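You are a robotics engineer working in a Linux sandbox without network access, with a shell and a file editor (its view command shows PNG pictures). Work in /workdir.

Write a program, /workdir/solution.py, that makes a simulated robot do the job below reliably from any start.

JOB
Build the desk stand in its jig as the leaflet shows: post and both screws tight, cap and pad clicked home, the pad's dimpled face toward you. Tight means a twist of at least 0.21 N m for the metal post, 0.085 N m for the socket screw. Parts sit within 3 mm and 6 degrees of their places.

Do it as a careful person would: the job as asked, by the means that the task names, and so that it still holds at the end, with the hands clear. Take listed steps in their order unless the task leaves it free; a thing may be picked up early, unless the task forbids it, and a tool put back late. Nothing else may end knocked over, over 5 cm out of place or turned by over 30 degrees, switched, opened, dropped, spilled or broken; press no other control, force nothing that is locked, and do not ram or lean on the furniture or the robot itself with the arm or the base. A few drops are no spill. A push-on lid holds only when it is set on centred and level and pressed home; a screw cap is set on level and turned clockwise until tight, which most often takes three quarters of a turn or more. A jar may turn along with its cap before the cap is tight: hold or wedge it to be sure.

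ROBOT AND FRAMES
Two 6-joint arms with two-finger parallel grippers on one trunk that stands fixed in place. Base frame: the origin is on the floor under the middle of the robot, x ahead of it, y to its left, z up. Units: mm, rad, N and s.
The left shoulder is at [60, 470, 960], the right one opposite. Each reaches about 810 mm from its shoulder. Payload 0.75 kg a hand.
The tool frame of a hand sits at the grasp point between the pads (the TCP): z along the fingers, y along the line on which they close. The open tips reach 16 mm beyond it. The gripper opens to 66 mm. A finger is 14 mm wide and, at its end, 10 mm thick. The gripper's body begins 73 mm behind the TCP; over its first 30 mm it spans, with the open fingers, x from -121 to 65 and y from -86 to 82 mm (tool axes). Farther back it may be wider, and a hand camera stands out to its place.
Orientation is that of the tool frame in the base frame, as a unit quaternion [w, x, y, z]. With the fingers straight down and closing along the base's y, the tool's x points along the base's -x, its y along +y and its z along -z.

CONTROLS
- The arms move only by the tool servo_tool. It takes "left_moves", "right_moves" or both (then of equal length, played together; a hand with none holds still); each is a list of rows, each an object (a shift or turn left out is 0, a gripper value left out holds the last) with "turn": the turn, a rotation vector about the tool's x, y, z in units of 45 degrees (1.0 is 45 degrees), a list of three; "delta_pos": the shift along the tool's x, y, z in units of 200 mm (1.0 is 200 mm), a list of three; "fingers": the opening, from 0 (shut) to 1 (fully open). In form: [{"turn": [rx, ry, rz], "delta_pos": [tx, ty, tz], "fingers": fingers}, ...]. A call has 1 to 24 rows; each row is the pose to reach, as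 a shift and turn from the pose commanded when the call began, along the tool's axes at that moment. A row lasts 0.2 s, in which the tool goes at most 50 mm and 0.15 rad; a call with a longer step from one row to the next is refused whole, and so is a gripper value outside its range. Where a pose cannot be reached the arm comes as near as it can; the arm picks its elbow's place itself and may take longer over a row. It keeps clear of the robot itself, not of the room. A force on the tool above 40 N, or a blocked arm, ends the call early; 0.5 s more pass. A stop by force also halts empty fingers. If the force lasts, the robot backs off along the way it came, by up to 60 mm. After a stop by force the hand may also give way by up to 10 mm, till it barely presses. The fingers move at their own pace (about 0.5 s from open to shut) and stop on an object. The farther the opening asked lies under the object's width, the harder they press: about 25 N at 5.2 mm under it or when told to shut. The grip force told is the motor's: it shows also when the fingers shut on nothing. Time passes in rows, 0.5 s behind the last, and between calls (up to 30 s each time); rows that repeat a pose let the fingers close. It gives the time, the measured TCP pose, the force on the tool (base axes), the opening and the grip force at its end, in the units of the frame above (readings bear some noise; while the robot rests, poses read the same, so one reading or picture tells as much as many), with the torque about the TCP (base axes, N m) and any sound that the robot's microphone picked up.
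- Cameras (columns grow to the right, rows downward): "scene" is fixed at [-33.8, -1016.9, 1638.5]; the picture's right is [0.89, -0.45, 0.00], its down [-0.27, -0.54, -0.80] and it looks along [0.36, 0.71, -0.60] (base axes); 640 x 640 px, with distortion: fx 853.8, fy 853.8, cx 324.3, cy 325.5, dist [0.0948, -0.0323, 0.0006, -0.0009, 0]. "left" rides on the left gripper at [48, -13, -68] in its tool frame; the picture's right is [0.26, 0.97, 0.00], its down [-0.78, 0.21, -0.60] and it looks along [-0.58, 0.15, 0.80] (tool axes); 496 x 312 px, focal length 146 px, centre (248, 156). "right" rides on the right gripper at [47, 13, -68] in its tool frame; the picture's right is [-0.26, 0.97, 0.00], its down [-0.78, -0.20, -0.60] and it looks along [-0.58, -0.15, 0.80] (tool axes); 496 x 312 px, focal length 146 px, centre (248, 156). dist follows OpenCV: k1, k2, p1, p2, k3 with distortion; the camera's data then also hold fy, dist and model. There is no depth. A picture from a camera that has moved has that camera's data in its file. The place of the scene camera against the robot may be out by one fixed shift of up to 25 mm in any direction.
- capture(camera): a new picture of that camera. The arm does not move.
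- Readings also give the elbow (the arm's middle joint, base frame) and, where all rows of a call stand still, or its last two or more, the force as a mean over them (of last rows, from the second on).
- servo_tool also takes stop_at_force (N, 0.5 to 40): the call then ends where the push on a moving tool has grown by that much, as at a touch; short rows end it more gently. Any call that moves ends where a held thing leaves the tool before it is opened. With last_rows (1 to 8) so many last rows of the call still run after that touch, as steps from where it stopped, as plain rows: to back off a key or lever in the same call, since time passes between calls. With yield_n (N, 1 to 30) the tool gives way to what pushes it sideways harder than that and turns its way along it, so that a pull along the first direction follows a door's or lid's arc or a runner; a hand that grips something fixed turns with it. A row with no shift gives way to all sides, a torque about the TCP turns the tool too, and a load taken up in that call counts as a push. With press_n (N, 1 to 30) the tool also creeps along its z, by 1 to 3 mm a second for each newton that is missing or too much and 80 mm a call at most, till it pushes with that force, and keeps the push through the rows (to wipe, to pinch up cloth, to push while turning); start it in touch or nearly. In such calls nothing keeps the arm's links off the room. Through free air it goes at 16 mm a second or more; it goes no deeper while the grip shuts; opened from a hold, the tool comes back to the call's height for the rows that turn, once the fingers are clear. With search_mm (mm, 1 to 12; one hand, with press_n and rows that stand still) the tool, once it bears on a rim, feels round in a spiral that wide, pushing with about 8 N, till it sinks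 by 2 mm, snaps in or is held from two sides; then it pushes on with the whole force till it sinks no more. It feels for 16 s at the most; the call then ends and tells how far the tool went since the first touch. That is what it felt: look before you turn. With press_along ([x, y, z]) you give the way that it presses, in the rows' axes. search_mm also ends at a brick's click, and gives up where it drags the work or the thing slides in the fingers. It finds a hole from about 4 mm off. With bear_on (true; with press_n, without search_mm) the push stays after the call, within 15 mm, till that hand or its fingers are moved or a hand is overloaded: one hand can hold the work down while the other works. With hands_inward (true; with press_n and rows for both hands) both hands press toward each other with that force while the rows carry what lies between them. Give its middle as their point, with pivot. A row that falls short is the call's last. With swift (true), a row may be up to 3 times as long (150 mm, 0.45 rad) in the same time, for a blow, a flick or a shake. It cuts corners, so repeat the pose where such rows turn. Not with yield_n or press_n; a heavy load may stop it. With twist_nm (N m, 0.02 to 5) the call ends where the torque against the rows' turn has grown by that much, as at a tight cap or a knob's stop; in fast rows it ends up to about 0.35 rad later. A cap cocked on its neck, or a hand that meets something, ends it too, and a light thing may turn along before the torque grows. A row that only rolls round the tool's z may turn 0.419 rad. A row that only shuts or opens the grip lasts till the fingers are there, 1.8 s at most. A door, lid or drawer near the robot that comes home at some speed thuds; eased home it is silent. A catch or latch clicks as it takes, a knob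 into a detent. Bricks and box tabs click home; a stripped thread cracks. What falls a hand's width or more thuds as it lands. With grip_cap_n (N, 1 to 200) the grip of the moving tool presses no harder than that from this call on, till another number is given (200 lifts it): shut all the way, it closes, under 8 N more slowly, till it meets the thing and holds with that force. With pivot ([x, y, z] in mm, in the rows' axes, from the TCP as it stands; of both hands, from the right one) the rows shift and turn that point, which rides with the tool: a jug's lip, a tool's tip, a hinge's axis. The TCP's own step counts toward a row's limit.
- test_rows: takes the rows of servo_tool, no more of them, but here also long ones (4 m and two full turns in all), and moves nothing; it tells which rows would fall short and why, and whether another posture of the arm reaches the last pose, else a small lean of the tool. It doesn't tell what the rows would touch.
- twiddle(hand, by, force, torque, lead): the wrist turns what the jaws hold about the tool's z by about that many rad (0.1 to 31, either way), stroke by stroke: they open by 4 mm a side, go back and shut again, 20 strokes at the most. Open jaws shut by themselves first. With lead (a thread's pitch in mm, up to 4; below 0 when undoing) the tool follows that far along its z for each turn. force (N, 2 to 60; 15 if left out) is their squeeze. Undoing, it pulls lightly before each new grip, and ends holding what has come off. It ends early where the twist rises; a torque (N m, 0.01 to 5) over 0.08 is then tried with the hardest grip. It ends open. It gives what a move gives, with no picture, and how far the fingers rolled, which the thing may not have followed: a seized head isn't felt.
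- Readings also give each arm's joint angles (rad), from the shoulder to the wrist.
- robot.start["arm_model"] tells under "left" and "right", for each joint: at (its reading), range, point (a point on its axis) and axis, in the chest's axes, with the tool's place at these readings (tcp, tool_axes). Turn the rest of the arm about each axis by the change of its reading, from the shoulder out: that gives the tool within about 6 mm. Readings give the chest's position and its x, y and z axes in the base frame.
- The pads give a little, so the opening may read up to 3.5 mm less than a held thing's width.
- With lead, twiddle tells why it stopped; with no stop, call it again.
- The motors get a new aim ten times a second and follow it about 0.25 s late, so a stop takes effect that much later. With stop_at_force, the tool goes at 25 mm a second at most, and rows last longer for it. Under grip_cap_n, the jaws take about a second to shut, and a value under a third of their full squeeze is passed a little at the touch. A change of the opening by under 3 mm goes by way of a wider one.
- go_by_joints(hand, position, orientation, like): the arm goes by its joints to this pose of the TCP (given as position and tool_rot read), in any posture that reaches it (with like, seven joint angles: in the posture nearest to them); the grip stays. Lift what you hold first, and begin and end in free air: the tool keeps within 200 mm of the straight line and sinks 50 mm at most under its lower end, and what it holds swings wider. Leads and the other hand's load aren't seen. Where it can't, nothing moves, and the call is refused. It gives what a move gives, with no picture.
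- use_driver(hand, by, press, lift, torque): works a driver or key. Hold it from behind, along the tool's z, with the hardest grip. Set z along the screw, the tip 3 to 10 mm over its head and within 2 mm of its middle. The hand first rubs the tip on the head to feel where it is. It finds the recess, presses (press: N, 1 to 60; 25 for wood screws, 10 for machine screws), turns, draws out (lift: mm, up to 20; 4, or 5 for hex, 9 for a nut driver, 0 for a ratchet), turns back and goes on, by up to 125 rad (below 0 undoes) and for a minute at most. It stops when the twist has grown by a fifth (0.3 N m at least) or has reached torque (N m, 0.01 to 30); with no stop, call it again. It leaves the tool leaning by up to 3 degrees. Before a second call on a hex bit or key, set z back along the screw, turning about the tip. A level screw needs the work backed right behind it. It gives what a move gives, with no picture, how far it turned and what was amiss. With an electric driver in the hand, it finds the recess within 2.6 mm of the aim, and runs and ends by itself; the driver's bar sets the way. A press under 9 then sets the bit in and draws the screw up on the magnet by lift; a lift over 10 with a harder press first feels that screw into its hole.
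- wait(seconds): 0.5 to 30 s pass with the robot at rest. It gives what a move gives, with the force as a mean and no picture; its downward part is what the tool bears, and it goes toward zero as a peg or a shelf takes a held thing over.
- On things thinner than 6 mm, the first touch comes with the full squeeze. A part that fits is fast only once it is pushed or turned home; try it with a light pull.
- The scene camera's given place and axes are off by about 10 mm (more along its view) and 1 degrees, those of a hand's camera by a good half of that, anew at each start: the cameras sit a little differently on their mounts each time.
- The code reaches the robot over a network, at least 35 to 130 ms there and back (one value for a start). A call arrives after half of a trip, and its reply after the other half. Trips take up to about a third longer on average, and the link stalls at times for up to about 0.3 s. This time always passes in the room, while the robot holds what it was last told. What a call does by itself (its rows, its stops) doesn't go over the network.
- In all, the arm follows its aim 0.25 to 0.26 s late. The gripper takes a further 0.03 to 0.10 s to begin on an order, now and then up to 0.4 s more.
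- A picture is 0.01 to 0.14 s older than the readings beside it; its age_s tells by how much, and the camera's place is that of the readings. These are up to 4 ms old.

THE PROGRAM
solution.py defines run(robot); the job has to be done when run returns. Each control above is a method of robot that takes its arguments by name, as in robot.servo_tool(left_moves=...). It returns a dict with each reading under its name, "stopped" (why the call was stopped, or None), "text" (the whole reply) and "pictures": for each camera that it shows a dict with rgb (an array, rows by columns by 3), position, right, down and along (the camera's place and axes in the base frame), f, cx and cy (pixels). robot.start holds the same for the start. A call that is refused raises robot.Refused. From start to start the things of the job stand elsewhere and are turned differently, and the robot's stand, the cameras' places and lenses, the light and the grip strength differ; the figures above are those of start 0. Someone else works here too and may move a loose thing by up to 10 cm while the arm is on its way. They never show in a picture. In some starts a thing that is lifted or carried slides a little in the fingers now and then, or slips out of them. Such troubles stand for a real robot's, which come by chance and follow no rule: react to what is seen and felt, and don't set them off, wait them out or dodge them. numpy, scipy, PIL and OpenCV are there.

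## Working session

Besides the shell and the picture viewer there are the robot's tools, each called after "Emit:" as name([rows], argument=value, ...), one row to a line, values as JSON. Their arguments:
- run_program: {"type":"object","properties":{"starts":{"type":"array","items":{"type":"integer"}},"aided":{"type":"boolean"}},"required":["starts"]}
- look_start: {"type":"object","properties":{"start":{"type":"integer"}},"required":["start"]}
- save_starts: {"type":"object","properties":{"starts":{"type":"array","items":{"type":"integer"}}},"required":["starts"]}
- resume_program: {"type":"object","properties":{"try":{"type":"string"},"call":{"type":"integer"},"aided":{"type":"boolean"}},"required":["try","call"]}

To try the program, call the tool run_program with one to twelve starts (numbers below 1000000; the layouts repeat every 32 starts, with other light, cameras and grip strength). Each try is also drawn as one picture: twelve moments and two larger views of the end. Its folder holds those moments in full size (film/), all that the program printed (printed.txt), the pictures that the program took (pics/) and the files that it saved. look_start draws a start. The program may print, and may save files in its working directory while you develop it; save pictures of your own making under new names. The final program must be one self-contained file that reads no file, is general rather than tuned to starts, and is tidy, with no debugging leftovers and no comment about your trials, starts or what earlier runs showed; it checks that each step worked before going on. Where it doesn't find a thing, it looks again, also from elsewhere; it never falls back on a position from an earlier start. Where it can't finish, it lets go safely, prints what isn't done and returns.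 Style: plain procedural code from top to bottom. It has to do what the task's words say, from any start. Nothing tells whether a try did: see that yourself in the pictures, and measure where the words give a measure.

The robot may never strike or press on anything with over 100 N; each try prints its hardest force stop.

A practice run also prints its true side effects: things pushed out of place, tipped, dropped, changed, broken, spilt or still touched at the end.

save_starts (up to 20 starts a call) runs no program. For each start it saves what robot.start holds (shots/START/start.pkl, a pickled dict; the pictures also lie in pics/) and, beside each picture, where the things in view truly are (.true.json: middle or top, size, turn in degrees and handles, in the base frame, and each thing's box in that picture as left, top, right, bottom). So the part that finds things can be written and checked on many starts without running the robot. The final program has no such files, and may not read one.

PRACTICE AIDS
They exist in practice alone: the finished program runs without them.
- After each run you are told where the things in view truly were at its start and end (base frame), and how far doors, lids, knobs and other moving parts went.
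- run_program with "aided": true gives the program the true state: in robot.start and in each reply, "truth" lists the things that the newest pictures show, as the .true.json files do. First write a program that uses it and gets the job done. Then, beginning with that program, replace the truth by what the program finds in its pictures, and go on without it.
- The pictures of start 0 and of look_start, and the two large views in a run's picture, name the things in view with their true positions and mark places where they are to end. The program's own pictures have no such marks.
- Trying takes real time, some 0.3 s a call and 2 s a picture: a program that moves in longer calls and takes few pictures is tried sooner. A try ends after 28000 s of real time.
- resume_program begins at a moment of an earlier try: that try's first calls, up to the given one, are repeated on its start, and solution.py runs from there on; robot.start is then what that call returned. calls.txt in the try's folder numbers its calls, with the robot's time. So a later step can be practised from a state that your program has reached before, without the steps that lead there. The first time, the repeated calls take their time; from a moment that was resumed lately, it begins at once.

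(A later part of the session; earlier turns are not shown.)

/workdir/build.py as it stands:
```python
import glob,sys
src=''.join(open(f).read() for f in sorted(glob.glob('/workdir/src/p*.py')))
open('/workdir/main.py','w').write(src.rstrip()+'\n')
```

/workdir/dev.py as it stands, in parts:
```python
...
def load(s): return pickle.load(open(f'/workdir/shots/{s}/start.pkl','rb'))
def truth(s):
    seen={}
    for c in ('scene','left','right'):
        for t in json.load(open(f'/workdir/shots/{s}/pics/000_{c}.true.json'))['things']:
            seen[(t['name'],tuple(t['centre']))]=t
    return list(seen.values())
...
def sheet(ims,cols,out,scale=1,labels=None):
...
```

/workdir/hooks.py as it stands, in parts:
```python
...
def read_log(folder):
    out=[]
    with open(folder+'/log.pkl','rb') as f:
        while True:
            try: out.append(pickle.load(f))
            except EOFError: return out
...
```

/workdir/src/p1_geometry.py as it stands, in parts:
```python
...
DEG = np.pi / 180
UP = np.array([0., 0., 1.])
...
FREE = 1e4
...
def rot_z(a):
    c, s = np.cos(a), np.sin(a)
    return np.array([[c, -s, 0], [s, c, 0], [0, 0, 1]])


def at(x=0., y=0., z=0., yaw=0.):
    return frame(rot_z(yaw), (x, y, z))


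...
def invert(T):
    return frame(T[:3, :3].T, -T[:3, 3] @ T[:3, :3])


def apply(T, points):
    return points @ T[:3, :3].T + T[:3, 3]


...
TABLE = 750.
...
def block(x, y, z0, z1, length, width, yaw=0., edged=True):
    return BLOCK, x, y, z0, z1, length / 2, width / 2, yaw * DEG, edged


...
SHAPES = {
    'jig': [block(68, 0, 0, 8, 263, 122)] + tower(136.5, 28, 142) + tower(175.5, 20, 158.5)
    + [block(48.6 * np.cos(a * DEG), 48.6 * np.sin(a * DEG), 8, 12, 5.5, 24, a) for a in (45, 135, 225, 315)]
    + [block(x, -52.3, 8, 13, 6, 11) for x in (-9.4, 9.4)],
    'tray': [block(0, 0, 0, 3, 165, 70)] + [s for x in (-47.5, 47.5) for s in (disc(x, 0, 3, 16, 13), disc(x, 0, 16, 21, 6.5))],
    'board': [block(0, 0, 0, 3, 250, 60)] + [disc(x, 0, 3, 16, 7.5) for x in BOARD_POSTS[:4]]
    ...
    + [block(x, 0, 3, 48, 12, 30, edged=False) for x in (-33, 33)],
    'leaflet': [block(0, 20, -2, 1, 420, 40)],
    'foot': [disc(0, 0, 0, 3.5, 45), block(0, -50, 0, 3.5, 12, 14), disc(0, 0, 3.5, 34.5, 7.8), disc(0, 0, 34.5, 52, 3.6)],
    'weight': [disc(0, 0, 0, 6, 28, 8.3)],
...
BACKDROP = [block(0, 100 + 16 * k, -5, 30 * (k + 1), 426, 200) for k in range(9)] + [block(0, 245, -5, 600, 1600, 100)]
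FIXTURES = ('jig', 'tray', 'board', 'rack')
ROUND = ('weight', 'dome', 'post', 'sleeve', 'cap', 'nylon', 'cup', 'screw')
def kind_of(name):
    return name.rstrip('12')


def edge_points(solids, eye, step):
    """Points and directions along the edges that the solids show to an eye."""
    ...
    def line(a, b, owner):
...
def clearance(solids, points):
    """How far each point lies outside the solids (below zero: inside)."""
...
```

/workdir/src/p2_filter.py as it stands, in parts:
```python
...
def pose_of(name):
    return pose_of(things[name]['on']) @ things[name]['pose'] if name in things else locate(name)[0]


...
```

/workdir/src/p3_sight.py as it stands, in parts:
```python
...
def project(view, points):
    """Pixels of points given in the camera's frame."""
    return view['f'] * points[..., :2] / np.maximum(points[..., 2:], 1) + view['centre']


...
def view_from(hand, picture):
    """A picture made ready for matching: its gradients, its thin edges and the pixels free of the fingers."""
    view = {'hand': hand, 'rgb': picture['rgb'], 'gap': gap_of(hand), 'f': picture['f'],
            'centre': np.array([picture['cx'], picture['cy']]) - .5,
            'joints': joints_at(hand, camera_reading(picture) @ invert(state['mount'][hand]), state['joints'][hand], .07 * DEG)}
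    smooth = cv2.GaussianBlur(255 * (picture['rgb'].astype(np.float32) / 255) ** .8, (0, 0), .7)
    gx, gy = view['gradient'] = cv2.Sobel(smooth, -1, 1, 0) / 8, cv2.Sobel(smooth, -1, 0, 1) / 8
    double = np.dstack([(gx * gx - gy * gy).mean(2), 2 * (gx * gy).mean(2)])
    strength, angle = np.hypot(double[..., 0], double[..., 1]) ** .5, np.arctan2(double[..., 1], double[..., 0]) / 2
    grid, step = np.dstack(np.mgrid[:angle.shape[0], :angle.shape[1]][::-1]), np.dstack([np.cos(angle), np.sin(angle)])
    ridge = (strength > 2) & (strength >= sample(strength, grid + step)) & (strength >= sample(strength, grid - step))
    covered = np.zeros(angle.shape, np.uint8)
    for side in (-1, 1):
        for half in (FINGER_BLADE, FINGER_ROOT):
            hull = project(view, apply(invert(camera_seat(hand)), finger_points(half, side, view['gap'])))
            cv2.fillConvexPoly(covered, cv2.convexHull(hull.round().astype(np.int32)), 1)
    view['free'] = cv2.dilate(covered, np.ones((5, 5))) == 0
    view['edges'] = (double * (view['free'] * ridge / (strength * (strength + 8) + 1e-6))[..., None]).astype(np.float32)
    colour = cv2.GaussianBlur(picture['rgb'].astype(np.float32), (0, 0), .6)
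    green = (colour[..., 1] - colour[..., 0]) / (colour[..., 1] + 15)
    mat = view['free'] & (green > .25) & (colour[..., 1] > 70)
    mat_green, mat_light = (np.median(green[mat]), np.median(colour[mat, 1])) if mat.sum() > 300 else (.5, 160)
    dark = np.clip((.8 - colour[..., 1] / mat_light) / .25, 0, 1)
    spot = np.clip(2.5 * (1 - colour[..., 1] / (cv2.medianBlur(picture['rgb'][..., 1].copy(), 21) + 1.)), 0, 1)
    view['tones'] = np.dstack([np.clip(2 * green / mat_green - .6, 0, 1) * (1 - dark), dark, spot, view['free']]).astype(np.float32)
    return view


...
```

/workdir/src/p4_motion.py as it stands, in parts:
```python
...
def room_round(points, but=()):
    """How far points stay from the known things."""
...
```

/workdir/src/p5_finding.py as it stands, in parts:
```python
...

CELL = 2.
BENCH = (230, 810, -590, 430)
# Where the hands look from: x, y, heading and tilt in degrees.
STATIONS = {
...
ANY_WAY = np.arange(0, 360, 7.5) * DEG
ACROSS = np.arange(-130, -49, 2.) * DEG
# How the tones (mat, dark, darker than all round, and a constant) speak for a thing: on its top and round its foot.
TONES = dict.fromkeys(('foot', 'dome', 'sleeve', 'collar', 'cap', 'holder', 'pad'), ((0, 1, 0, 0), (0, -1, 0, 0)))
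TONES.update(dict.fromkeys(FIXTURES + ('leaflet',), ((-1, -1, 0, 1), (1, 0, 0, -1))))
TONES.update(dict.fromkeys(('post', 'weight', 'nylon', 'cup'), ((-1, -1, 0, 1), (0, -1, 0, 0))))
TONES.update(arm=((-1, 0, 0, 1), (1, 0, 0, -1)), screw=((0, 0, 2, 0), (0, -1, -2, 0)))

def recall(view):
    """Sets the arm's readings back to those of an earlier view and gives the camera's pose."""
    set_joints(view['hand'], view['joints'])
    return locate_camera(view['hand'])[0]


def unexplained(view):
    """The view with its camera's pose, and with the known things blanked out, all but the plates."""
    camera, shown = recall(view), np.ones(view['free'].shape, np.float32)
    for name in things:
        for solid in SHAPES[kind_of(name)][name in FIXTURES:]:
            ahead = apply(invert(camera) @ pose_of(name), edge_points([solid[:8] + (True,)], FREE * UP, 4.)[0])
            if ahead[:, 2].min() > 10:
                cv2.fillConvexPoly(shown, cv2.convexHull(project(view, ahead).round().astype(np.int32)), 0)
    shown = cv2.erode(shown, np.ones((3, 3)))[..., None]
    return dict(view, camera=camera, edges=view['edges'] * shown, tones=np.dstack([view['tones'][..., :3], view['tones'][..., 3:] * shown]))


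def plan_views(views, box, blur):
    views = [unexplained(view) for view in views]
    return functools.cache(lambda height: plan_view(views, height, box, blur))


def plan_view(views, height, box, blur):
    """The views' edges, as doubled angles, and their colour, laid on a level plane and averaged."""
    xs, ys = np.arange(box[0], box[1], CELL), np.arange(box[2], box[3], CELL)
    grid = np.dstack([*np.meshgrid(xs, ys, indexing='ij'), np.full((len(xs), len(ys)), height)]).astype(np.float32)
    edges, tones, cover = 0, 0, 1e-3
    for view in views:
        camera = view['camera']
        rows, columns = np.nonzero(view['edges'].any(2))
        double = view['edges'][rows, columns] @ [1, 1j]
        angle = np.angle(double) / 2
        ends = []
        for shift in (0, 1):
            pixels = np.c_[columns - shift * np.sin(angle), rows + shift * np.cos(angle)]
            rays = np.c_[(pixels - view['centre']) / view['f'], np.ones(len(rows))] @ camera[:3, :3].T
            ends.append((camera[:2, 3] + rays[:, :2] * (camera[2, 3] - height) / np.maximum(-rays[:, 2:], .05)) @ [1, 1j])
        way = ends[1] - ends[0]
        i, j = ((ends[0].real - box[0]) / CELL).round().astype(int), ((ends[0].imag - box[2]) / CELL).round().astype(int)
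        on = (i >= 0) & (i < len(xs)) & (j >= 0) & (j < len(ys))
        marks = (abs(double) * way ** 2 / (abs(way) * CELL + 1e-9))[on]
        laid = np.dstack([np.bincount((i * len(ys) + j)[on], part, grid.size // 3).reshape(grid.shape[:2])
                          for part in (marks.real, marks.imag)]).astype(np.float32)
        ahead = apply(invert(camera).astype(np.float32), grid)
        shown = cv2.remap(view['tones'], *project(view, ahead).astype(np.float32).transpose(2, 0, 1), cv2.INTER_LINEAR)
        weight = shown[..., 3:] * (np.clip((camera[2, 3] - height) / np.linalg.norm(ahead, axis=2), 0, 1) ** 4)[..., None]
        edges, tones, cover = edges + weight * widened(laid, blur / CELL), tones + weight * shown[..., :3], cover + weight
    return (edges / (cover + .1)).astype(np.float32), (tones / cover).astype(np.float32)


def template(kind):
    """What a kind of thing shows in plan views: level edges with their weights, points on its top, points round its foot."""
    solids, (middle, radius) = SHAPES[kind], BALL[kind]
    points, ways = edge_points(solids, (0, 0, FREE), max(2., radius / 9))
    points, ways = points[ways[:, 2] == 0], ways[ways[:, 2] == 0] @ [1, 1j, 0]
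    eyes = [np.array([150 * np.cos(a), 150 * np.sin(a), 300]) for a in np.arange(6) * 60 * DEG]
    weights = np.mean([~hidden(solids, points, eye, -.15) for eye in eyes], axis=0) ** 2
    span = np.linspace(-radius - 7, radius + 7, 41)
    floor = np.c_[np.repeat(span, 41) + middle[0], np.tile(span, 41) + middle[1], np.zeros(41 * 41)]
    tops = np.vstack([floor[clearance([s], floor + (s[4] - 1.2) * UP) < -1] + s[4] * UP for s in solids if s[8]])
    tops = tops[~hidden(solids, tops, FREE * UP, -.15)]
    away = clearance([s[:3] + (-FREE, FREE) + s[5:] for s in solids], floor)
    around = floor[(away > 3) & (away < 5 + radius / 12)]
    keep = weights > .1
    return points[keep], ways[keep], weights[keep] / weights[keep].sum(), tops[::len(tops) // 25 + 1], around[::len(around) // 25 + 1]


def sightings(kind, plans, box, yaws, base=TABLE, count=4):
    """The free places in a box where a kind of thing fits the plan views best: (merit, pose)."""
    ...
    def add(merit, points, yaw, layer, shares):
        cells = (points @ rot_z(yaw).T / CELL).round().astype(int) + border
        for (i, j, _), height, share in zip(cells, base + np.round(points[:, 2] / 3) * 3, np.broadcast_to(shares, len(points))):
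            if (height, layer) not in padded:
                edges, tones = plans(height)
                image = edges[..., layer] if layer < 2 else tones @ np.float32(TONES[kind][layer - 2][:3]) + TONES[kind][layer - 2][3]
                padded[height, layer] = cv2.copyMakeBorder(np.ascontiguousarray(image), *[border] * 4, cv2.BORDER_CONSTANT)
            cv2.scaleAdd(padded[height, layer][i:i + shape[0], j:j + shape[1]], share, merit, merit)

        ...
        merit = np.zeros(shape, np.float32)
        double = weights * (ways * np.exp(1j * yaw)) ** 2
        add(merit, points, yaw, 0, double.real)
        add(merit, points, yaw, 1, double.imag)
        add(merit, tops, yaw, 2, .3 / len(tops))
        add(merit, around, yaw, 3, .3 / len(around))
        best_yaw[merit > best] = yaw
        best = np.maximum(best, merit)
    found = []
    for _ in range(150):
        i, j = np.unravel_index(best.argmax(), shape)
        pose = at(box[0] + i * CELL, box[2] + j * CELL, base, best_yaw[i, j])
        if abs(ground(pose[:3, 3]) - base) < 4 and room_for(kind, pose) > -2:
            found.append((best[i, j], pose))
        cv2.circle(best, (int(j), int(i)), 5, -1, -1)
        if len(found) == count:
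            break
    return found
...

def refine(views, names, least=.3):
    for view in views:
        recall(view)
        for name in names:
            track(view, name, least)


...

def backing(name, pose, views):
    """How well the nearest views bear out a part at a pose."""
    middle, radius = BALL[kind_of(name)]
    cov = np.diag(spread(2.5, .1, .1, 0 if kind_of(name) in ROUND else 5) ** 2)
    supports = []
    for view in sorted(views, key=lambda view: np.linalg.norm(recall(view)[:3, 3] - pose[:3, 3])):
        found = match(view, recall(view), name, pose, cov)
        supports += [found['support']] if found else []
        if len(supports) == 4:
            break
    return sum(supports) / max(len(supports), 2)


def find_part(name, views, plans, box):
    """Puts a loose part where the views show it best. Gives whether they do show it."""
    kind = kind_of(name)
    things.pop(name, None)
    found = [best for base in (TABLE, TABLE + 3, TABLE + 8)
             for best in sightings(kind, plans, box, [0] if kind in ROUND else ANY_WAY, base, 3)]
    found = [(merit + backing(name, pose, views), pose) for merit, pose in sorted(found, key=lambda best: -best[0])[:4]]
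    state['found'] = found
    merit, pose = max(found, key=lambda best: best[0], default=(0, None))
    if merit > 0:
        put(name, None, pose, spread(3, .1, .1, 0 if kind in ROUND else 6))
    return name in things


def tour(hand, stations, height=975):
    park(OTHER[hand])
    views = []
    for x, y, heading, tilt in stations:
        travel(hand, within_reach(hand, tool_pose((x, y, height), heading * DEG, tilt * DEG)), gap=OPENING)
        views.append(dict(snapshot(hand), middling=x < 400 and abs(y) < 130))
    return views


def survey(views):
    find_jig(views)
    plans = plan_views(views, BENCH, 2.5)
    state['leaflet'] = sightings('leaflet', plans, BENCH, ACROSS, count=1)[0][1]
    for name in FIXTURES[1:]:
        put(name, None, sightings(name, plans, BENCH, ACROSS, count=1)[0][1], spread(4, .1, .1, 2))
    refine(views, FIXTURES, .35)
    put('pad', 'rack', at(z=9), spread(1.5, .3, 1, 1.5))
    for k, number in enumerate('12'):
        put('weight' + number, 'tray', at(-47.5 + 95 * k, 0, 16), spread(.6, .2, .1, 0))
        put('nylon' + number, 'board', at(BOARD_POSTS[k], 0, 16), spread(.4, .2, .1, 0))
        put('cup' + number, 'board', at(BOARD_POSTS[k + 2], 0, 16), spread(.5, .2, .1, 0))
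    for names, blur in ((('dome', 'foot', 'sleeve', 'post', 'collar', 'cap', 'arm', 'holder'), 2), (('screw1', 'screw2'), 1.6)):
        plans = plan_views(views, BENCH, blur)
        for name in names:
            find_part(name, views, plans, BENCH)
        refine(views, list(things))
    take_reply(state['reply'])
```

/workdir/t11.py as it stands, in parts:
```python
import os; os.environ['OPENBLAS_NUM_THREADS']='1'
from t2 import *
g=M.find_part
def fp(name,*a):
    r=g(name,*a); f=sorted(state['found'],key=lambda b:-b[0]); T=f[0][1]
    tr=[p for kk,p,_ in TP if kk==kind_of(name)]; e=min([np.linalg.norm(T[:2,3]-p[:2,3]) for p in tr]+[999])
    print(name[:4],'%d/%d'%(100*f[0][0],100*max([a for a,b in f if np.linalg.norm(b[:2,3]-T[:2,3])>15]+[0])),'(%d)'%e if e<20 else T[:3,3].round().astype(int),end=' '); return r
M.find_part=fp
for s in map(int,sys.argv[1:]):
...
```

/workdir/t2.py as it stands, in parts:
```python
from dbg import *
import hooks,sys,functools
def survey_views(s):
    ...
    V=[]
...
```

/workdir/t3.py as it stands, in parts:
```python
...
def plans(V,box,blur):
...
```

```bash
cd /workdir; python - <<'E'
s=open('src/p1_geometry.py').read()
s=s.replace("    'leaflet': [block(0, 20, -2, 1, 420, 40)],\n","")
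open('src/p1_geometry.py','w').write(s)
s=open('src/p5_finding.py').read()
s=s.replace("FIXTURES + ('leaflet',)","FIXTURES")
s=s.replace("    state['leaflet'] = sightings('leaflet', plans, BENCH, ACROSS, count=1)[0][1]\n","    find_leaflet(plans(TABLE)[1][..., 0])\n")
s=s.replace('''def backing(''','''def find_leaflet(mat):
    cells, found = np.dstack(np.mgrid[-125:126, -125:126, :1][..., 0]) * CELL, []
    for yaw in np.arange(-105, -74) * DEG:
        local = cells @ rot_z(yaw)
        away = clearance([block(0, 50, -1, 1, 420, 100)], local)
        inside, rim = away < 0, (away > 0) & (away < 12) & (local[..., 1] < 30)
        merit = cv2.filter2D(mat, -1, rim / rim.sum() - inside / inside.sum())
        i, j = np.unravel_index(merit.argmax(), merit.shape)
        found.append((merit[i, j], at(BENCH[0] + i * CELL, BENCH[2] + j * CELL, TABLE, yaw)))
    state['leaflet'] = max(found, key=lambda best: best[0])[1]


def backing(''')
a=s.index("    found = []\n    for _ in range(150)"); b=s.index("def refine")
s=s[:a]+'''    found, outline = [], footprint(kind)
    for _ in range(150):
        i, j = np.unravel_index(best.argmax(), shape)
        pose = at(box[0] + i * CELL, box[2] + j * CELL, base, best_yaw[i, j])
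        if abs(ground(pose[:3, 3]) - base) < 2 and room_round(apply(pose, outline)).min() > -2:
            found.append((best[i, j], pose))
        cv2.circle(best, (int(j), int(i)), 5, -1, -1)
        if len(found) == count:
            break
    return found


def ground(point):
    """The height of the table or of the plate that lies at a point."""
    for name in FIXTURES:
        plate = SHAPES[name][0]
        if name in things and clearance([plate], apply(invert(pose_of(name)), point) * [1, 1, 0]) <= 0:
            return TABLE + plate[4]
    return TABLE


@functools.cache
def footprint(kind):
    """Points low on a thing, in its middle and round its side, that must stay clear of other things."""
    points = np.vstack([edge_points([s[:8] + (True,) for s in SHAPES[kind]], FREE * UP, 4.)[0], np.zeros(3)])
    return np.c_[points[:, :2], np.maximum(points[:, 2], 2.5 if kind in FIXTURES else 9)]


'''+s[b:]
s=s.replace("def template(kind):","@functools.cache\ndef template(kind):")
s=s.replace('''    found = [best for base in (TABLE, TABLE + 3, TABLE + 8)
             for best in sightings(kind, plans, box, [0] if kind in ROUND else ANY_WAY, base, 3)]''','''    found = [best for base in bases for best in sightings(kind, plans, box, [0] if kind in ROUND else ANY_WAY, base, 3)]''')
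s=s.replace("def find_part(name, views, plans, box):","def find_part(name, views, plans, box, bases=GROUNDS):")
s=s.replace("CELL = 2.\n","CELL = 2.\nGROUNDS = TABLE + np.array([0, 3, 8])\n")
s=s.replace("            find_part(name, views, plans, BENCH)\n","            find_part(name, views, plans, BENCH, GROUNDS if 'screw' in name else GROUNDS[:1])\n")
s=s.replace("base + np.round(points[:, 2] / 3) * 3","np.round((base + points[:, 2]) / 3) * 3")
open('src/p5_finding.py','w').write(s)
E
python build.py; timeout 300 python -m cProfile -o /tmp/prof t11.py 6; python -c "
import pstats; pstats.Stats('/tmp/prof').sort_stats('cumtime').print_stats(22)" | tail -26 | cut -c1-120
```

```text
6 dome 149/119 (5) foot 144/45 (6) slee 113/52 (9) post 105/70 (9) coll 112/0 (9) cap 146/84 (7) arm 101/59 (10) hold 110/56 (9) scre 113/88 [424 -66 758] scre 88/84 [ 394 -588  750] L [ 628. -106.] -85 78s

   ncalls  tottime  percall  cumtime  percall filename:lineno(function)
    391/1    0.008    0.000   84.687   84.687 {built-in method builtins.exec}
        1    0.011    0.011   84.687   84.687 t11.py:1(<module>)
        1    0.001    0.001   77.723   77.723 /workdir/main.py:1118(survey)
       21    0.293    0.014   37.201    1.771 /workdir/main.py:1000(sightings)
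       10    0.001    0.000   33.194    3.319 t11.py:4(fp)
       10    0.001    0.000   33.191    3.319 /workdir/main.py:1096(find_part)
     1636    1.546    0.001   31.915    0.020 /workdir/main.py:1007(add)
      793    0.345    0.000   31.015    0.039 /workdir/main.py:632(match)
        4    0.006    0.002   26.882    6.721 /workdir/main.py:1054(refine)
      945    0.113    0.000   26.759    0.028 /workdir/main.py:653(track)
       53    0.003    0.000   25.863    0.488 /workdir/main.py:951(<lambda>)
       53    8.479    0.160   25.859    0.488 /workdir/main.py:954(plan_view)
      491    1.342    0.003   13.501    0.027 /workdir/main.py:608(search)
     1284    0.901    0.001   12.786    0.010 /workdir/main.py:545(visible_edges)
     2081    9.013    0.004   12.212    0.006 /workdir/main.py:589(widened)
     3620    1.742    0.000    9.996    0.003 /workdir/main.py:186(edge_points)
   147521    9.362    0.000    9.362    0.000 {scaleAdd}
       32    0.004    0.000    7.617    0.238 /workdir/main.py:1083(backing)
    96751    7.387    0.000    7.387    0.000 {method 'reduce' of 'numpy.ufunc' objects}
        1    0.011    0.011    5.615    5.615 /workdir/t2.py:3(survey_views)
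    53412    1.793    0.000    5.027    0.000 /workdir/main.py:190(line)
        1    0.010    0.010    4.407    4.407 /workdir/main.py:1061(find_jig)
```

```bash
cd /workdir; (timeout 560 python -u t11.py 0 1 2 3 4 5 > o1.txt 2>&1 &); timeout 560 python -u t11.py 7 8 9 10 11 > o2.txt 2>&1; sleep 70; cat o1.txt o2.txt | sed 's/dome.*slee/slee/'
```

```text
0 slee 86/46 (1) post 112/59 (2) coll 120/0 (0) cap 157/96 (0) arm 107/71 (0) hold 122/60 (1) scre 103/74 [ 508 -382  753] scre 75/68 [ 576 -424  753] L [ 634. -130.] -90 62s
1 slee 119/57 (2) post 124/58 (2) coll 86/45 (9) cap 134/95 (9) arm 112/81 (7) hold 112/55 (6) scre 94/79 [ 468 -288  753] scre 79/78 [ 326 -546  750] L [576. -14.] -91 58s
2 slee 106/41 (12) post 117/47 (10) coll 116/63 (2) cap 142/62 (2) arm 116/91 (3) hold 105/69 (2) scre 94/85 [ 446 -200  753] scre 87/82 [ 338 -492  750] L [584. -22.] -90 58s
3 slee 99/49 (6) post 117/57 (3) coll 113/0 (2) cap 146/102 (1) arm 111/78 (5) hold 110/50 (2) scre 95/82 [ 472 -376  753] scre 82/76 (2) L [ 596. -160.] -90 58s
4 slee 99/49 (7) post 89/52 (8) coll 102/0 (2) cap 116/79 (4) arm 104/77 (2) hold 93/56 (4) scre 98/88 (6) scre 91/68 [ 462 -376  753] L [ 590. -104.] -90 53s
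5 slee 84/43 (4) post 98/49 (3) coll 104/0 (5) cap 124/63 (5) arm 92/76 (6) hold 89/54 (5) scre 82/71 [ 492 -364  753] scre 71/59 [ 492 -390  753] L [628. -92.] -93 62s
8 slee 88/47 (15) post 102/52 (8) coll 116/42 (6) cap 142/78 (4) arm 73/63 [ 688 -406  750] hold 103/53 (5) scre 114/92 (7) scre 91/82 [ 458 -302  753] L [582. -68.] -87 59s
9 slee 91/45 (5) post 99/51 (3) coll 111/52 (0) cap 134/87 (1) arm 67/67 [242 -50 750] hold 102/62 (1) scre 88/74 [ 450 -336  753] scre 71/68 [ 518 -422  753] L [ 598. -100.] -90 59s
10 slee 90/47 (8) post 104/43 (4) coll 105/36 (3) cap 132/98 (5) arm 96/83 (3) hold 93/59 (4) scre 91/64 [ 514 -340  753] scre 92/62 [ 446 -186  758] L [ 636. -102.] -90 59s
11 slee 114/45 (4) post 94/46 (5) coll 97/60 (4) cap 125/91 (3) arm 95/81 (5) hold 89/58 (2) scre 86/78 [ 564 -364  753] scre 79/73 [ 562 -390  753] L [ 640. -106.] -90 54s
```

```bash
cd /workdir; cat > t12.py <<'E'
import os; os.environ['OPENBLAS_NUM_THREADS']='1'
from t2 import *
print(sorted({t['centre'][2] for s in range(32) for t in truth(s) if 'screw' in t['name']}))
ims=[];lab=[]
for s in map(int,sys.argv[1:]):
    V=survey_views(s); L=hooks.read_log(f'runs/008_start{s}')
    S={tuple(t['centre']) for l in L for t in (l[3].get('truth') or []) if 'screw' in t['name']}|{tuple(t['centre']) for t in truth(s) if 'screw' in t['name']}
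    a,b,_=pickle.load(open(f'runs/008_start{s}/ck_survey.pkl','rb')); state.update(a); things.update(b); things.pop('screw1');things.pop('screw2')
    P=plan_views(V,BENCH,1.6)
    c=sorted(sightings('screw',P,BENCH,[0],750,6)+sightings('screw',P,BENCH,[0],758,4),key=lambda c:-c[0])[:7]
    print(s,[tuple(map(int,x)) for x in S],' '.join('%d+%d(%d,%d)%s'%(100*m,100*backing('screw1',T,V),T[0,3],T[1,3],'*'*any(np.linalg.norm(T[:2,3]-x[:2])<14 for x in np.array(list(S)).reshape(-1,3))) for m,T in c))
    for m,T in c[:5]:
        for v in sorted(V,key=lambda v:np.linalg.norm(recall(v)[:3,3]-T[:3,3])):
            a=apply(invert(recall(v))@T,np.array([0,0,10.])); u=project(v,a)
            if a[2]>0 and 10<u[0]<486 and 10<u[1]<300 and v['free'][int(u[1]),int(u[0])]: break
        ims.append(cv2.getRectSubPix(v['rgb'],(32,32),tuple(map(float,u)))); lab.append(s)
sheet(ims,10,'v/%s.png'%('a' if sys.argv[1]=='0' else 'b'),scale=3,labels=lab)
E
(python -u t12.py 0 1 2 3 4 5 > o1.txt 2>&1 &); python -u t12.py 6 7 8 9 10 11 > o2.txt 2>&1; sleep 10; cat o1.txt o2.txt; python -c "
from dev import *
sheet(['v/a.png','v/b.png'],1,'v/a.png')"
```

```text
[759.0, 767.0]
0 [(596, 127, 759)] 47+18(566,-566) 47+19(464,-566) 39+32(598,128)* 38+28(362,-566) 37+20(558,-574) 35+15(558,-588) 29+26(398,-200)
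1 [(524, -226, 759), (266, 40, 759)] 50+33(326,-546) 44+33(428,-548) 44+35(530,-550) 44+33(520,-230)* 43+18(504,-520) 41+20(292,-470) 26+36(342,-148)
2 [(345, 21, 767)] 50+40(338,-492) 43+41(540,-490) 43+39(438,-490) 42+15(604,-584) 41+23(516,-462) 38+60(342,26)* 34+15(456,-570)
3 [(566, 106, 759)] 46+34(564,108)* 40+29(346,-250) 38+40(298,-44) 37+28(298,-70) 35+46(456,-54) 28+15(770,352) 27+31(298,-58)
4 [(350, -9, 767)] 45+14(520,-558) 44+52(346,-4)* 41+16(438,-588) 40+29(540,-588) 37+23(338,-590) 37+16(424,-560) 37+14(548,-558)
5 [(607, 134, 759)] 51+17(512,-568) 43+18(522,-566) 40+39(502,-250) 40+29(420,-566) 39+23(452,-566) 38+14(550,-568)
[759.0, 767.0]
6 [(533, -233, 759)] 60+29(394,-588) 56+55(424,-66) 53+29(596,-588) 47+30(494,-588) 45+16(576,-556) 44+20(474,-558) 37+19(486,-556)
7 [(472, -4, 767)] 42+16(456,-566) 40+18(466,-564) 40+14(558,-566) 39+18(490,-564) 33+12(568,-564) 32+18(380,-562) 23+33(468,-2)*
8 [(327, -5, 767)] 52+60(320,-2)* 45+37(434,-544) 45+33(332,-544) 44+20(514,-512) 42+36(534,-542) 41+28(314,-514) 38+20(416,-512)
9 [] 46+19(520,-566) 39+22(416,-568) 38+25(322,-566) 37+15(648,-356) 36+22(354,-566) 36+15(510,-570) 19+22(360,-198)
10 [] 45+18(566,-562) 44+18(466,-562) 42+48(446,-184) 39+23(368,-562) 38+13(500,-560) 37+10(578,-560) 37+22(388,-590)
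11 [(619, -153, 759)] 45+17(568,-562) 40+19(390,-562) 40+14(470,-562) 36+16(492,-562) 35+12(648,110) 34+17(602,-562) 21+18(398,-198)
```

View /workdir/v/a.png

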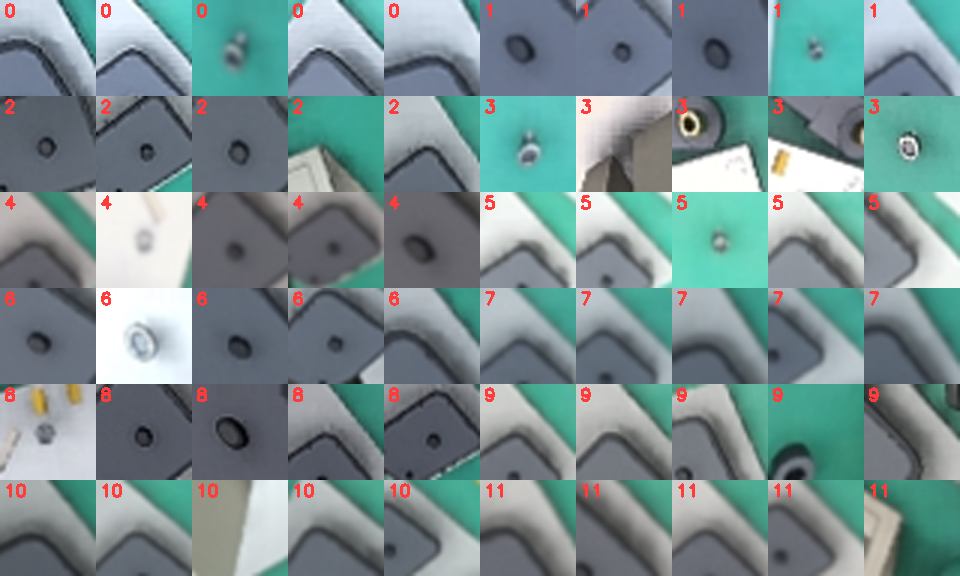

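```bash
cd /workdir; python - <<'E'
s=open('src/p3_sight.py').read()
s=s.replace("""    spot = np.clip(2.5 * (1 - colour[..., 1] / (cv2.medianBlur(picture['rgb'][..., 1].copy(), 21) + 1.)), 0, 1)
""","""    usual = cv2.medianBlur(picture['rgb'], 25)
    spot = np.clip(4 * abs(colour - usual).max(2) / (usual[..., 1] + 1.) - .15, 0, 1)
""")
open('src/p3_sight.py','w').write(s)
s=open('src/p5_finding.py').read()
a=s.index("def unexplained"); b=s.index("def plan_views")
s=s[:a]+'''def unexplained(view):
    """The view with its camera's pose, the jig's plate passing for mat, and what stands up from the ground blanked out."""
    camera, tones, shown = recall(view), view['tones'].copy(), np.ones(view['free'].shape, np.float32)

    def paint(image, name, solid, value):
        ahead = apply(invert(camera) @ pose_of(name), edge_points([solid[:8] + (True,)], FREE * UP, 4.)[0])
        if (ahead[:, 2] > 15).any():
            cv2.fillConvexPoly(image, cv2.convexHull(project(view, ahead[ahead[:, 2] > 15]).round().astype(np.int32)), value)
        return image

    if 'rack' in things:
        tones[..., 0] = paint(tones[..., 0].copy(), 'jig', SHAPES['jig'][0], 1)
    for name in things:
        for solid in SHAPES[kind_of(name)][name in FIXTURES:]:
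            paint(shown, name, solid, 0)
    shown = cv2.erode(shown, np.ones((3, 3)))
    tones[..., 3] *= shown
    return dict(view, camera=camera, edges=view['edges'] * shown[..., None], tones=tones)


'''+s[b:]
s=s.replace("screw=((0, 0, 2, 0), (0, -1, -2, 0))","screw=((0, 0, 2, 0), (2, 0, -2, -2))")
s=s.replace("(mat, dark, darker than all round, and a constant)","(mat, dark, unlike all round it, and a constant)")
s=s.replace("GROUNDS = TABLE + np.array([0, 3, 8])","GROUNDS = TABLE + np.array([0, 8])")
open('src/p5_finding.py','w').write(s)
E
python build.py; (python -u t12.py 0 1 2 3 4 5 > o1.txt 2>&1 &); python -u t12.py 6 7 8 9 10 11 > o2.txt 2>&1; sleep 10; cat o1.txt o2.txt; python -c "
from dev import *
sheet(['v/a.png','v/b.png'],1,'v/a.png')"
```

```text
[759.0, 767.0]
0 [(596, 127, 759)] 50+10(646,-474) 48+16(694,-490) 47+15(680,-490) 46+32(596,128)* 44+4(638,-464) 43+2(806,266) 34+14(466,-208)
1 [(524, -226, 759), (266, 40, 759)] 66+55(266,42)* 53+33(520,-230)* 43+13(598,320) 42+25(690,426) 41+14(298,426) 40+13(678,426) 22+31(342,-150)
2 [(345, 21, 767)] 55+14(602,-586) 54+48(446,-106) 48+11(612,-584) 46+11(742,-588) 44+10(762,426) 42+11(624,-582) 30+61(344,26)*
3 [(566, 106, 759)] 54+46(456,-54) 53+34(564,108)* 51+9(770,-538) 42+9(706,184) 40+7(766,266) 38+19(454,-340) 26+29(346,-250)
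4 [(350, -9, 767)] 56+7(610,-482) 50+52(346,-4)* 41+9(764,-480) 39+21(536,390) 39+29(556,142) 38+16(302,-546) 36+5(758,320)
5 [(607, 134, 759)] 50+37(500,-250) 42+15(578,-492) 41+10(766,-494) 38+18(304,-544) 37+33(610,132)* 36+19(320,-544) 23+15(386,-202)
[759.0, 767.0]
6 [(533, -233, 759)] 65+55(424,-66) 58+18(688,-472) 56+20(676,-472) 55+19(698,-474) 51+15(734,-478) 50+33(538,-226)* 49+19(708,-478)
7 [(472, -4, 767)] 55+18(666,-480) 54+5(632,-468) 51+20(652,-478) 50+18(640,-476) 50+11(676,-478) 42+10(632,100) 31+8(446,-208)
8 [(327, -5, 767)] 48+12(286,426) 48+60(320,-2)* 47+46(446,-54) 46+8(764,-434) 44+14(632,326) 44+7(766,-480) 43+13(716,328)
9 [] 48+11(770,-488) 46+48(466,-182) 44+38(468,-228) 43+6(764,270) 41+8(762,316) 41+15(646,-356) 23+13(380,-200)
10 [] 63+57(320,32) 57+7(662,-462) 48+6(650,-460) 43+3(806,318) 42+20(592,388) 41+9(622,266) 29+5(464,-184)
11 [(619, -153, 759)] 57+3(748,-476) 55+3(760,-474) 55+52(338,-198) 55+15(716,-468) 55+6(708,-460) 55+16(736,-474) 29+21(458,-206)
```

View /workdir/v/a.png

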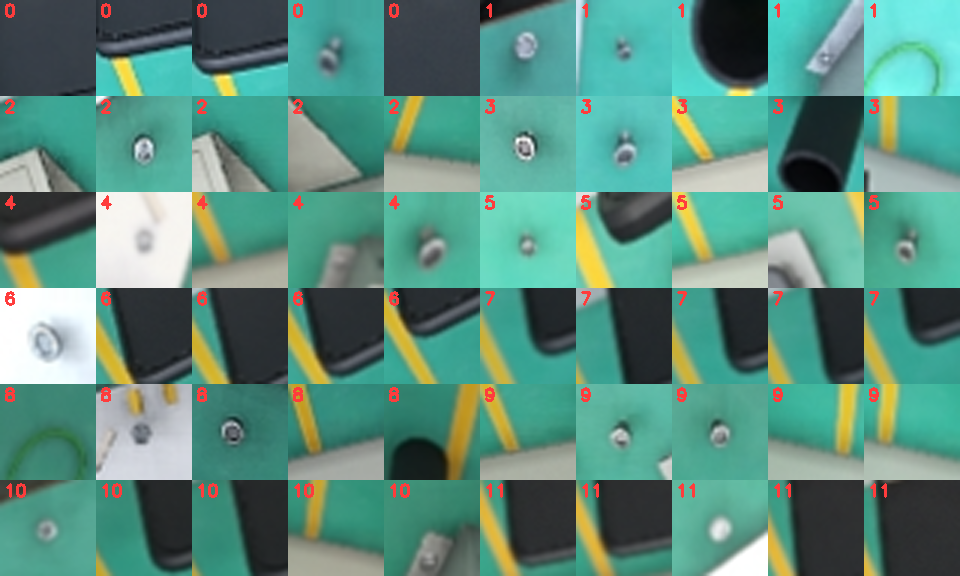

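```bash
cd /workdir; python - <<'E'
s=open('src/p3_sight.py').read()
s=s.replace("""    spot = np.clip(4 * abs(colour - usual).max(2) / (usual[..., 1] + 1.) - .15, 0, 1)
""","""    spot = np.clip(4 * abs(colour - usual).max(2) / (usual[..., 1] + 1.) - .15, 0, 1)
    _, blobs, boxes, _ = cv2.connectedComponentsWithStats((spot > .25).astype(np.uint8), connectivity=4)
    spot *= boxes[blobs, 2:4].max(2) < 24
""")
open('src/p3_sight.py','w').write(s)
s=open('src/p5_finding.py').read()
s=s.replace("(tones / cover).astype(np.float32)","(tones / (cover + [0, 0, .15])).astype(np.float32)")
s=s.replace("screw=((0, 0, 2, 0), (2, 0, -2, -2))","screw=((0, 0, 3, 0), (1, -1, -2, -1))")
open('src/p5_finding.py','w').write(s)
E
python build.py; (python -u t12.py 0 1 2 3 4 5 > o1.txt 2>&1 &); python -u t12.py 6 7 8 9 10 11 > o2.txt 2>&1; sleep 10; cat o1.txt o2.txt | grep -v '^\[759'; python -c "
from dev import *
sheet(['v/a.png','v/b.png'],1,'v/a.png')"
```

```text
0 [(596, 127, 759)] 67+32(596,128)* 57+41(498,26) 24+32(586,124)* 23+28(462,-238) 17+16(548,398) 16+7(466,-168) 15+20(490,34)
1 [(524, -226, 759), (266, 40, 759)] 98+55(266,40)* 74+33(520,-230)* 46+32(326,-546) 41+35(530,-550) 37+33(428,-550) 29+23(512,-222)* 11+34(304,-190)
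2 [(345, 21, 767)] 75+49(446,-106) 49+60(342,26)* 48+39(440,-492) 39+38(338,-492) 37+41(540,-490) 23+18(352,-526) 16+34(444,-96)
3 [(566, 106, 759)] 86+46(456,-54) 78+34(564,108)* 32+24(554,106)* 19+35(452,-44) 17+19(556,96) 11+10(466,388) 10+7(334,-156)
4 [(350, -9, 767)] 68+52(346,-4)* 66+29(556,142) 42+28(540,-588) 39+16(438,-588) 36+23(338,-590) 32+25(548,134) 15+25(546,144)
5 [(607, 134, 759)] 56+37(500,-250) 31+33(610,132)* 20+27(496,-240) 17+4(416,-170) 14+27(600,130)* 11+11(432,-182) 11+10(472,346)
6 [(533, -233, 759)] 83+55(424,-66) 63+29(394,-588) 51+30(494,-588) 48+34(540,-226)* 44+30(596,-588) 25+27(530,-230)* 21+27(466,-230)
7 [(472, -4, 767)] 23+14(536,364) 16+13(390,-230) 16+26(378,-590) 8+27(456,-238) 7+11(650,252) 7+18(460,-224) 7+18(354,-2)
8 [(327, -5, 767)] 62+45(446,-54) 51+35(332,-544) 47+36(434,-542) 42+36(534,-542) 26+60(320,-2)* 21+17(348,-578) 15+59(322,8)*
9 [] 69+48(466,-182) 58+39(468,-228) 27+21(462,-218) 22+37(462,-172) 18+28(388,-2) 12+22(310,-220) 10+9(466,350)
10 [] 91+57(320,32) 38+22(388,-590) 29+24(488,-590) 20+28(590,-590) 19+14(540,366) 13+15(590,172) 9+25(462,-234)
11 [(619, -153, 759)] 23+53(338,-198) 21+17(390,-590) 20+19(490,-590) 17+24(590,-590) 17+3(456,-162) 15+17(464,-236) 15+9(478,-168)
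```

View /workdir/v/a.png

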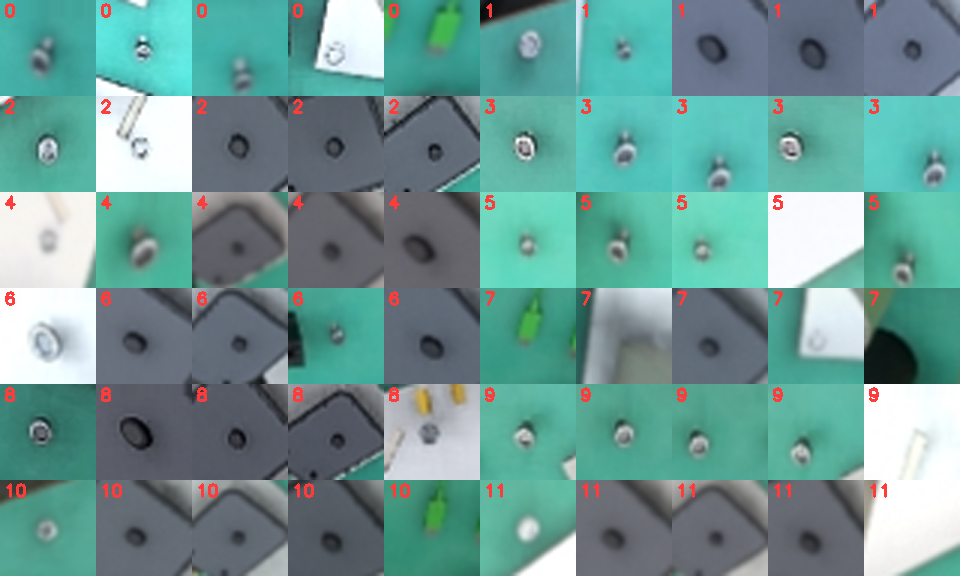

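```bash
cd /workdir; python - <<'E'
s=open('src/p3_sight.py').read()
a=s.index("    colour = cv2.GaussianBlur(picture['rgb']"); b=s.index("    return view\n\n\ndef snapshot")
s=s[:a]+s[b:]
open('src/p3_sight.py','w').write(s)
s=open('src/p5_finding.py').read()
s=s.replace('''def unexplained(view):''','''def tones_of(view):
    """For each pixel: how much it is mat, dark, and a small spot unlike its surroundings."""
    colour = cv2.GaussianBlur(view['rgb'].astype(np.float32), (0, 0), .6)
    green = (colour[..., 1] - colour[..., 0]) / (colour[..., 1] + 15)
    mat = view['free'] & (green > .25) & (colour[..., 1] > 70)
    mat_green, mat_light = (np.median(green[mat]), np.median(colour[mat, 1])) if mat.sum() > 300 else (.5, 160)
    dark = np.clip((.8 - colour[..., 1] / mat_light) / .25, 0, 1)
    usual = cv2.medianBlur(view['rgb'], 21)
    odd = np.clip(4 * abs(colour - usual).max(2) / (usual[..., 1] + mat_light / 4), 0, 1).astype(np.float32)
    ends = [np.round(10 * np.array([np.cos(a), np.sin(a)])).astype(int) for a in np.arange(0, 180, 11.25) * DEG]
    strokes = [cv2.line(np.zeros((21, 21), np.uint8), (10 - end).tolist(), (10 + end).tolist(), 1) for end in ends]
    spot = odd - np.max([cv2.morphologyEx(odd, cv2.MORPH_OPEN, stroke) for stroke in strokes], axis=0)
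    return np.dstack([np.clip(2 * green / mat_green - .6, 0, 1) * (1 - dark), dark, spot * (usual[..., 1] > .6 * mat_light),
                      view['free']]).astype(np.float32)


def unexplained(view):''')
s=s.replace("view['tones'].copy(), np.ones","tones_of(view), np.ones")
s=s.replace("screw=((0, 0, 3, 0), (1, -1, -2, -1))","screw=((0, 0, 3, 0), (.5, -1, -2, -.5))")
s=s.replace("cv2.circle(best, (int(j), int(i)), 5, -1, -1)","cv2.circle(best, (int(j), int(i)), 7, -1, -1)")
open('src/p5_finding.py','w').write(s)
E
python build.py; sed -i 's/c\[:5\]/c[:3]/; s/\[:7\]/[:5]/; s/sheet(ims,10/sheet(ims,9/' t12.py; (python -u t12.py 0 1 2 3 4 5 > o1.txt 2>&1 &); python -u t12.py 6 7 8 9 10 11 > o2.txt 2>&1; sleep 10; cat o1.txt o2.txt | grep -v '^\[759'; python -c "
from dev import *
sheet(['v/a.png','v/b.png'],1,'v/a.png')"
```

```text
0 [(596, 127, 759)] 61+32(596,128)* 57+40(496,26) 33+21(490,252) 31+11(466,-196) 29+21(598,384)
1 [(524, -226, 759), (266, 40, 759)] 86+55(266,40)* 61+33(520,-230)* 51+32(326,-546) 49+35(530,-550) 34+14(298,426)
2 [(345, 21, 767)] 71+49(446,-106) 60+40(338,-492) 52+39(440,-492) 51+60(342,26)* 51+41(540,-490)
3 [(566, 106, 759)] 76+46(456,-54) 75+34(564,108)* 34+27(342,-280) 28+16(292,326) 26+22(512,-44)
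4 [(350, -9, 767)] 64+52(346,-4)* 56+29(556,142) 45+16(438,-588) 38+23(338,-590) 33+19(442,-350)
5 [(607, 134, 759)] 60+39(502,-250) 46+33(610,132)* 30+15(298,376) 26+21(498,68) 26+15(500,-164)
6 [(533, -233, 759)] 79+55(424,-66) 69+29(394,-588) 60+29(596,-588) 57+30(494,-588) 50+33(538,-226)*
7 [(472, -4, 767)] 36+21(474,-342) 35+8(446,-208) 28+22(478,252) 27+15(512,44) 27+38(352,16)
8 [(327, -5, 767)] 63+45(446,-54) 58+60(320,-2)* 54+34(332,-544) 51+36(434,-542) 51+36(534,-542)
9 [] 59+39(468,-228) 59+47(466,-182) 26+34(304,14) 25+22(488,72) 24+12(292,378)
10 [] 87+57(320,32) 44+22(388,-590) 33+48(446,-184) 32+25(488,-590) 29+20(498,-318)
11 [(619, -153, 759)] 72+53(338,-198) 31+33(354,16) 30+22(452,-210) 30+18(394,-230) 29+26(620,-150)*
```

View /workdir/v/a.png

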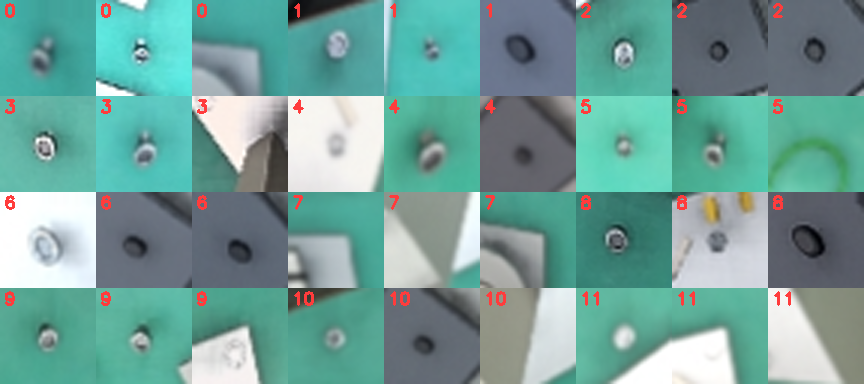

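```bash
cd /workdir; cat > /tmp/p.py <<'E'
import os,sys; os.environ['OPENBLAS_NUM_THREADS']='1'; sys.path.insert(0,'/workdir')
from t2 import *
ims=[]
for s,pts in ((7,[(468,-2,758),(570,-142,750)]),(11,[(620,-150,750)])):
    V=survey_views(s)
    a,b,_=pickle.load(open(f'runs/008_start{s}/ck_survey.pkl','rb')); state.update(a); things.update(b); things.pop('screw1');things.pop('screw2')
    for p in pts:
        T=at(*p); k=0
        for v in sorted(V,key=lambda v:np.linalg.norm(recall(v)[:3,3]-T[:3,3])):
            a=apply(invert(recall(v))@T,np.array([0,0,10.])); u=project(v,a)
            if a[2]>0 and 10<u[0]<486 and 10<u[1]<300 and v['free'][int(u[1]),int(u[0])] and k<5:
                k+=1; ims.append(cv2.getRectSubPix(v['rgb'],(36,36),tuple(map(float,u)))); ims.append(cv2.getRectSubPix((255*unexplained(v)['tones'][...,[2,0,3]]*[1,.3,.3]).astype(np.uint8),(36,36),tuple(map(float,u))))
sheet(ims,10,'v/a.png',scale=3)
E
python /tmp/p.py
```

```text
(no output)
```

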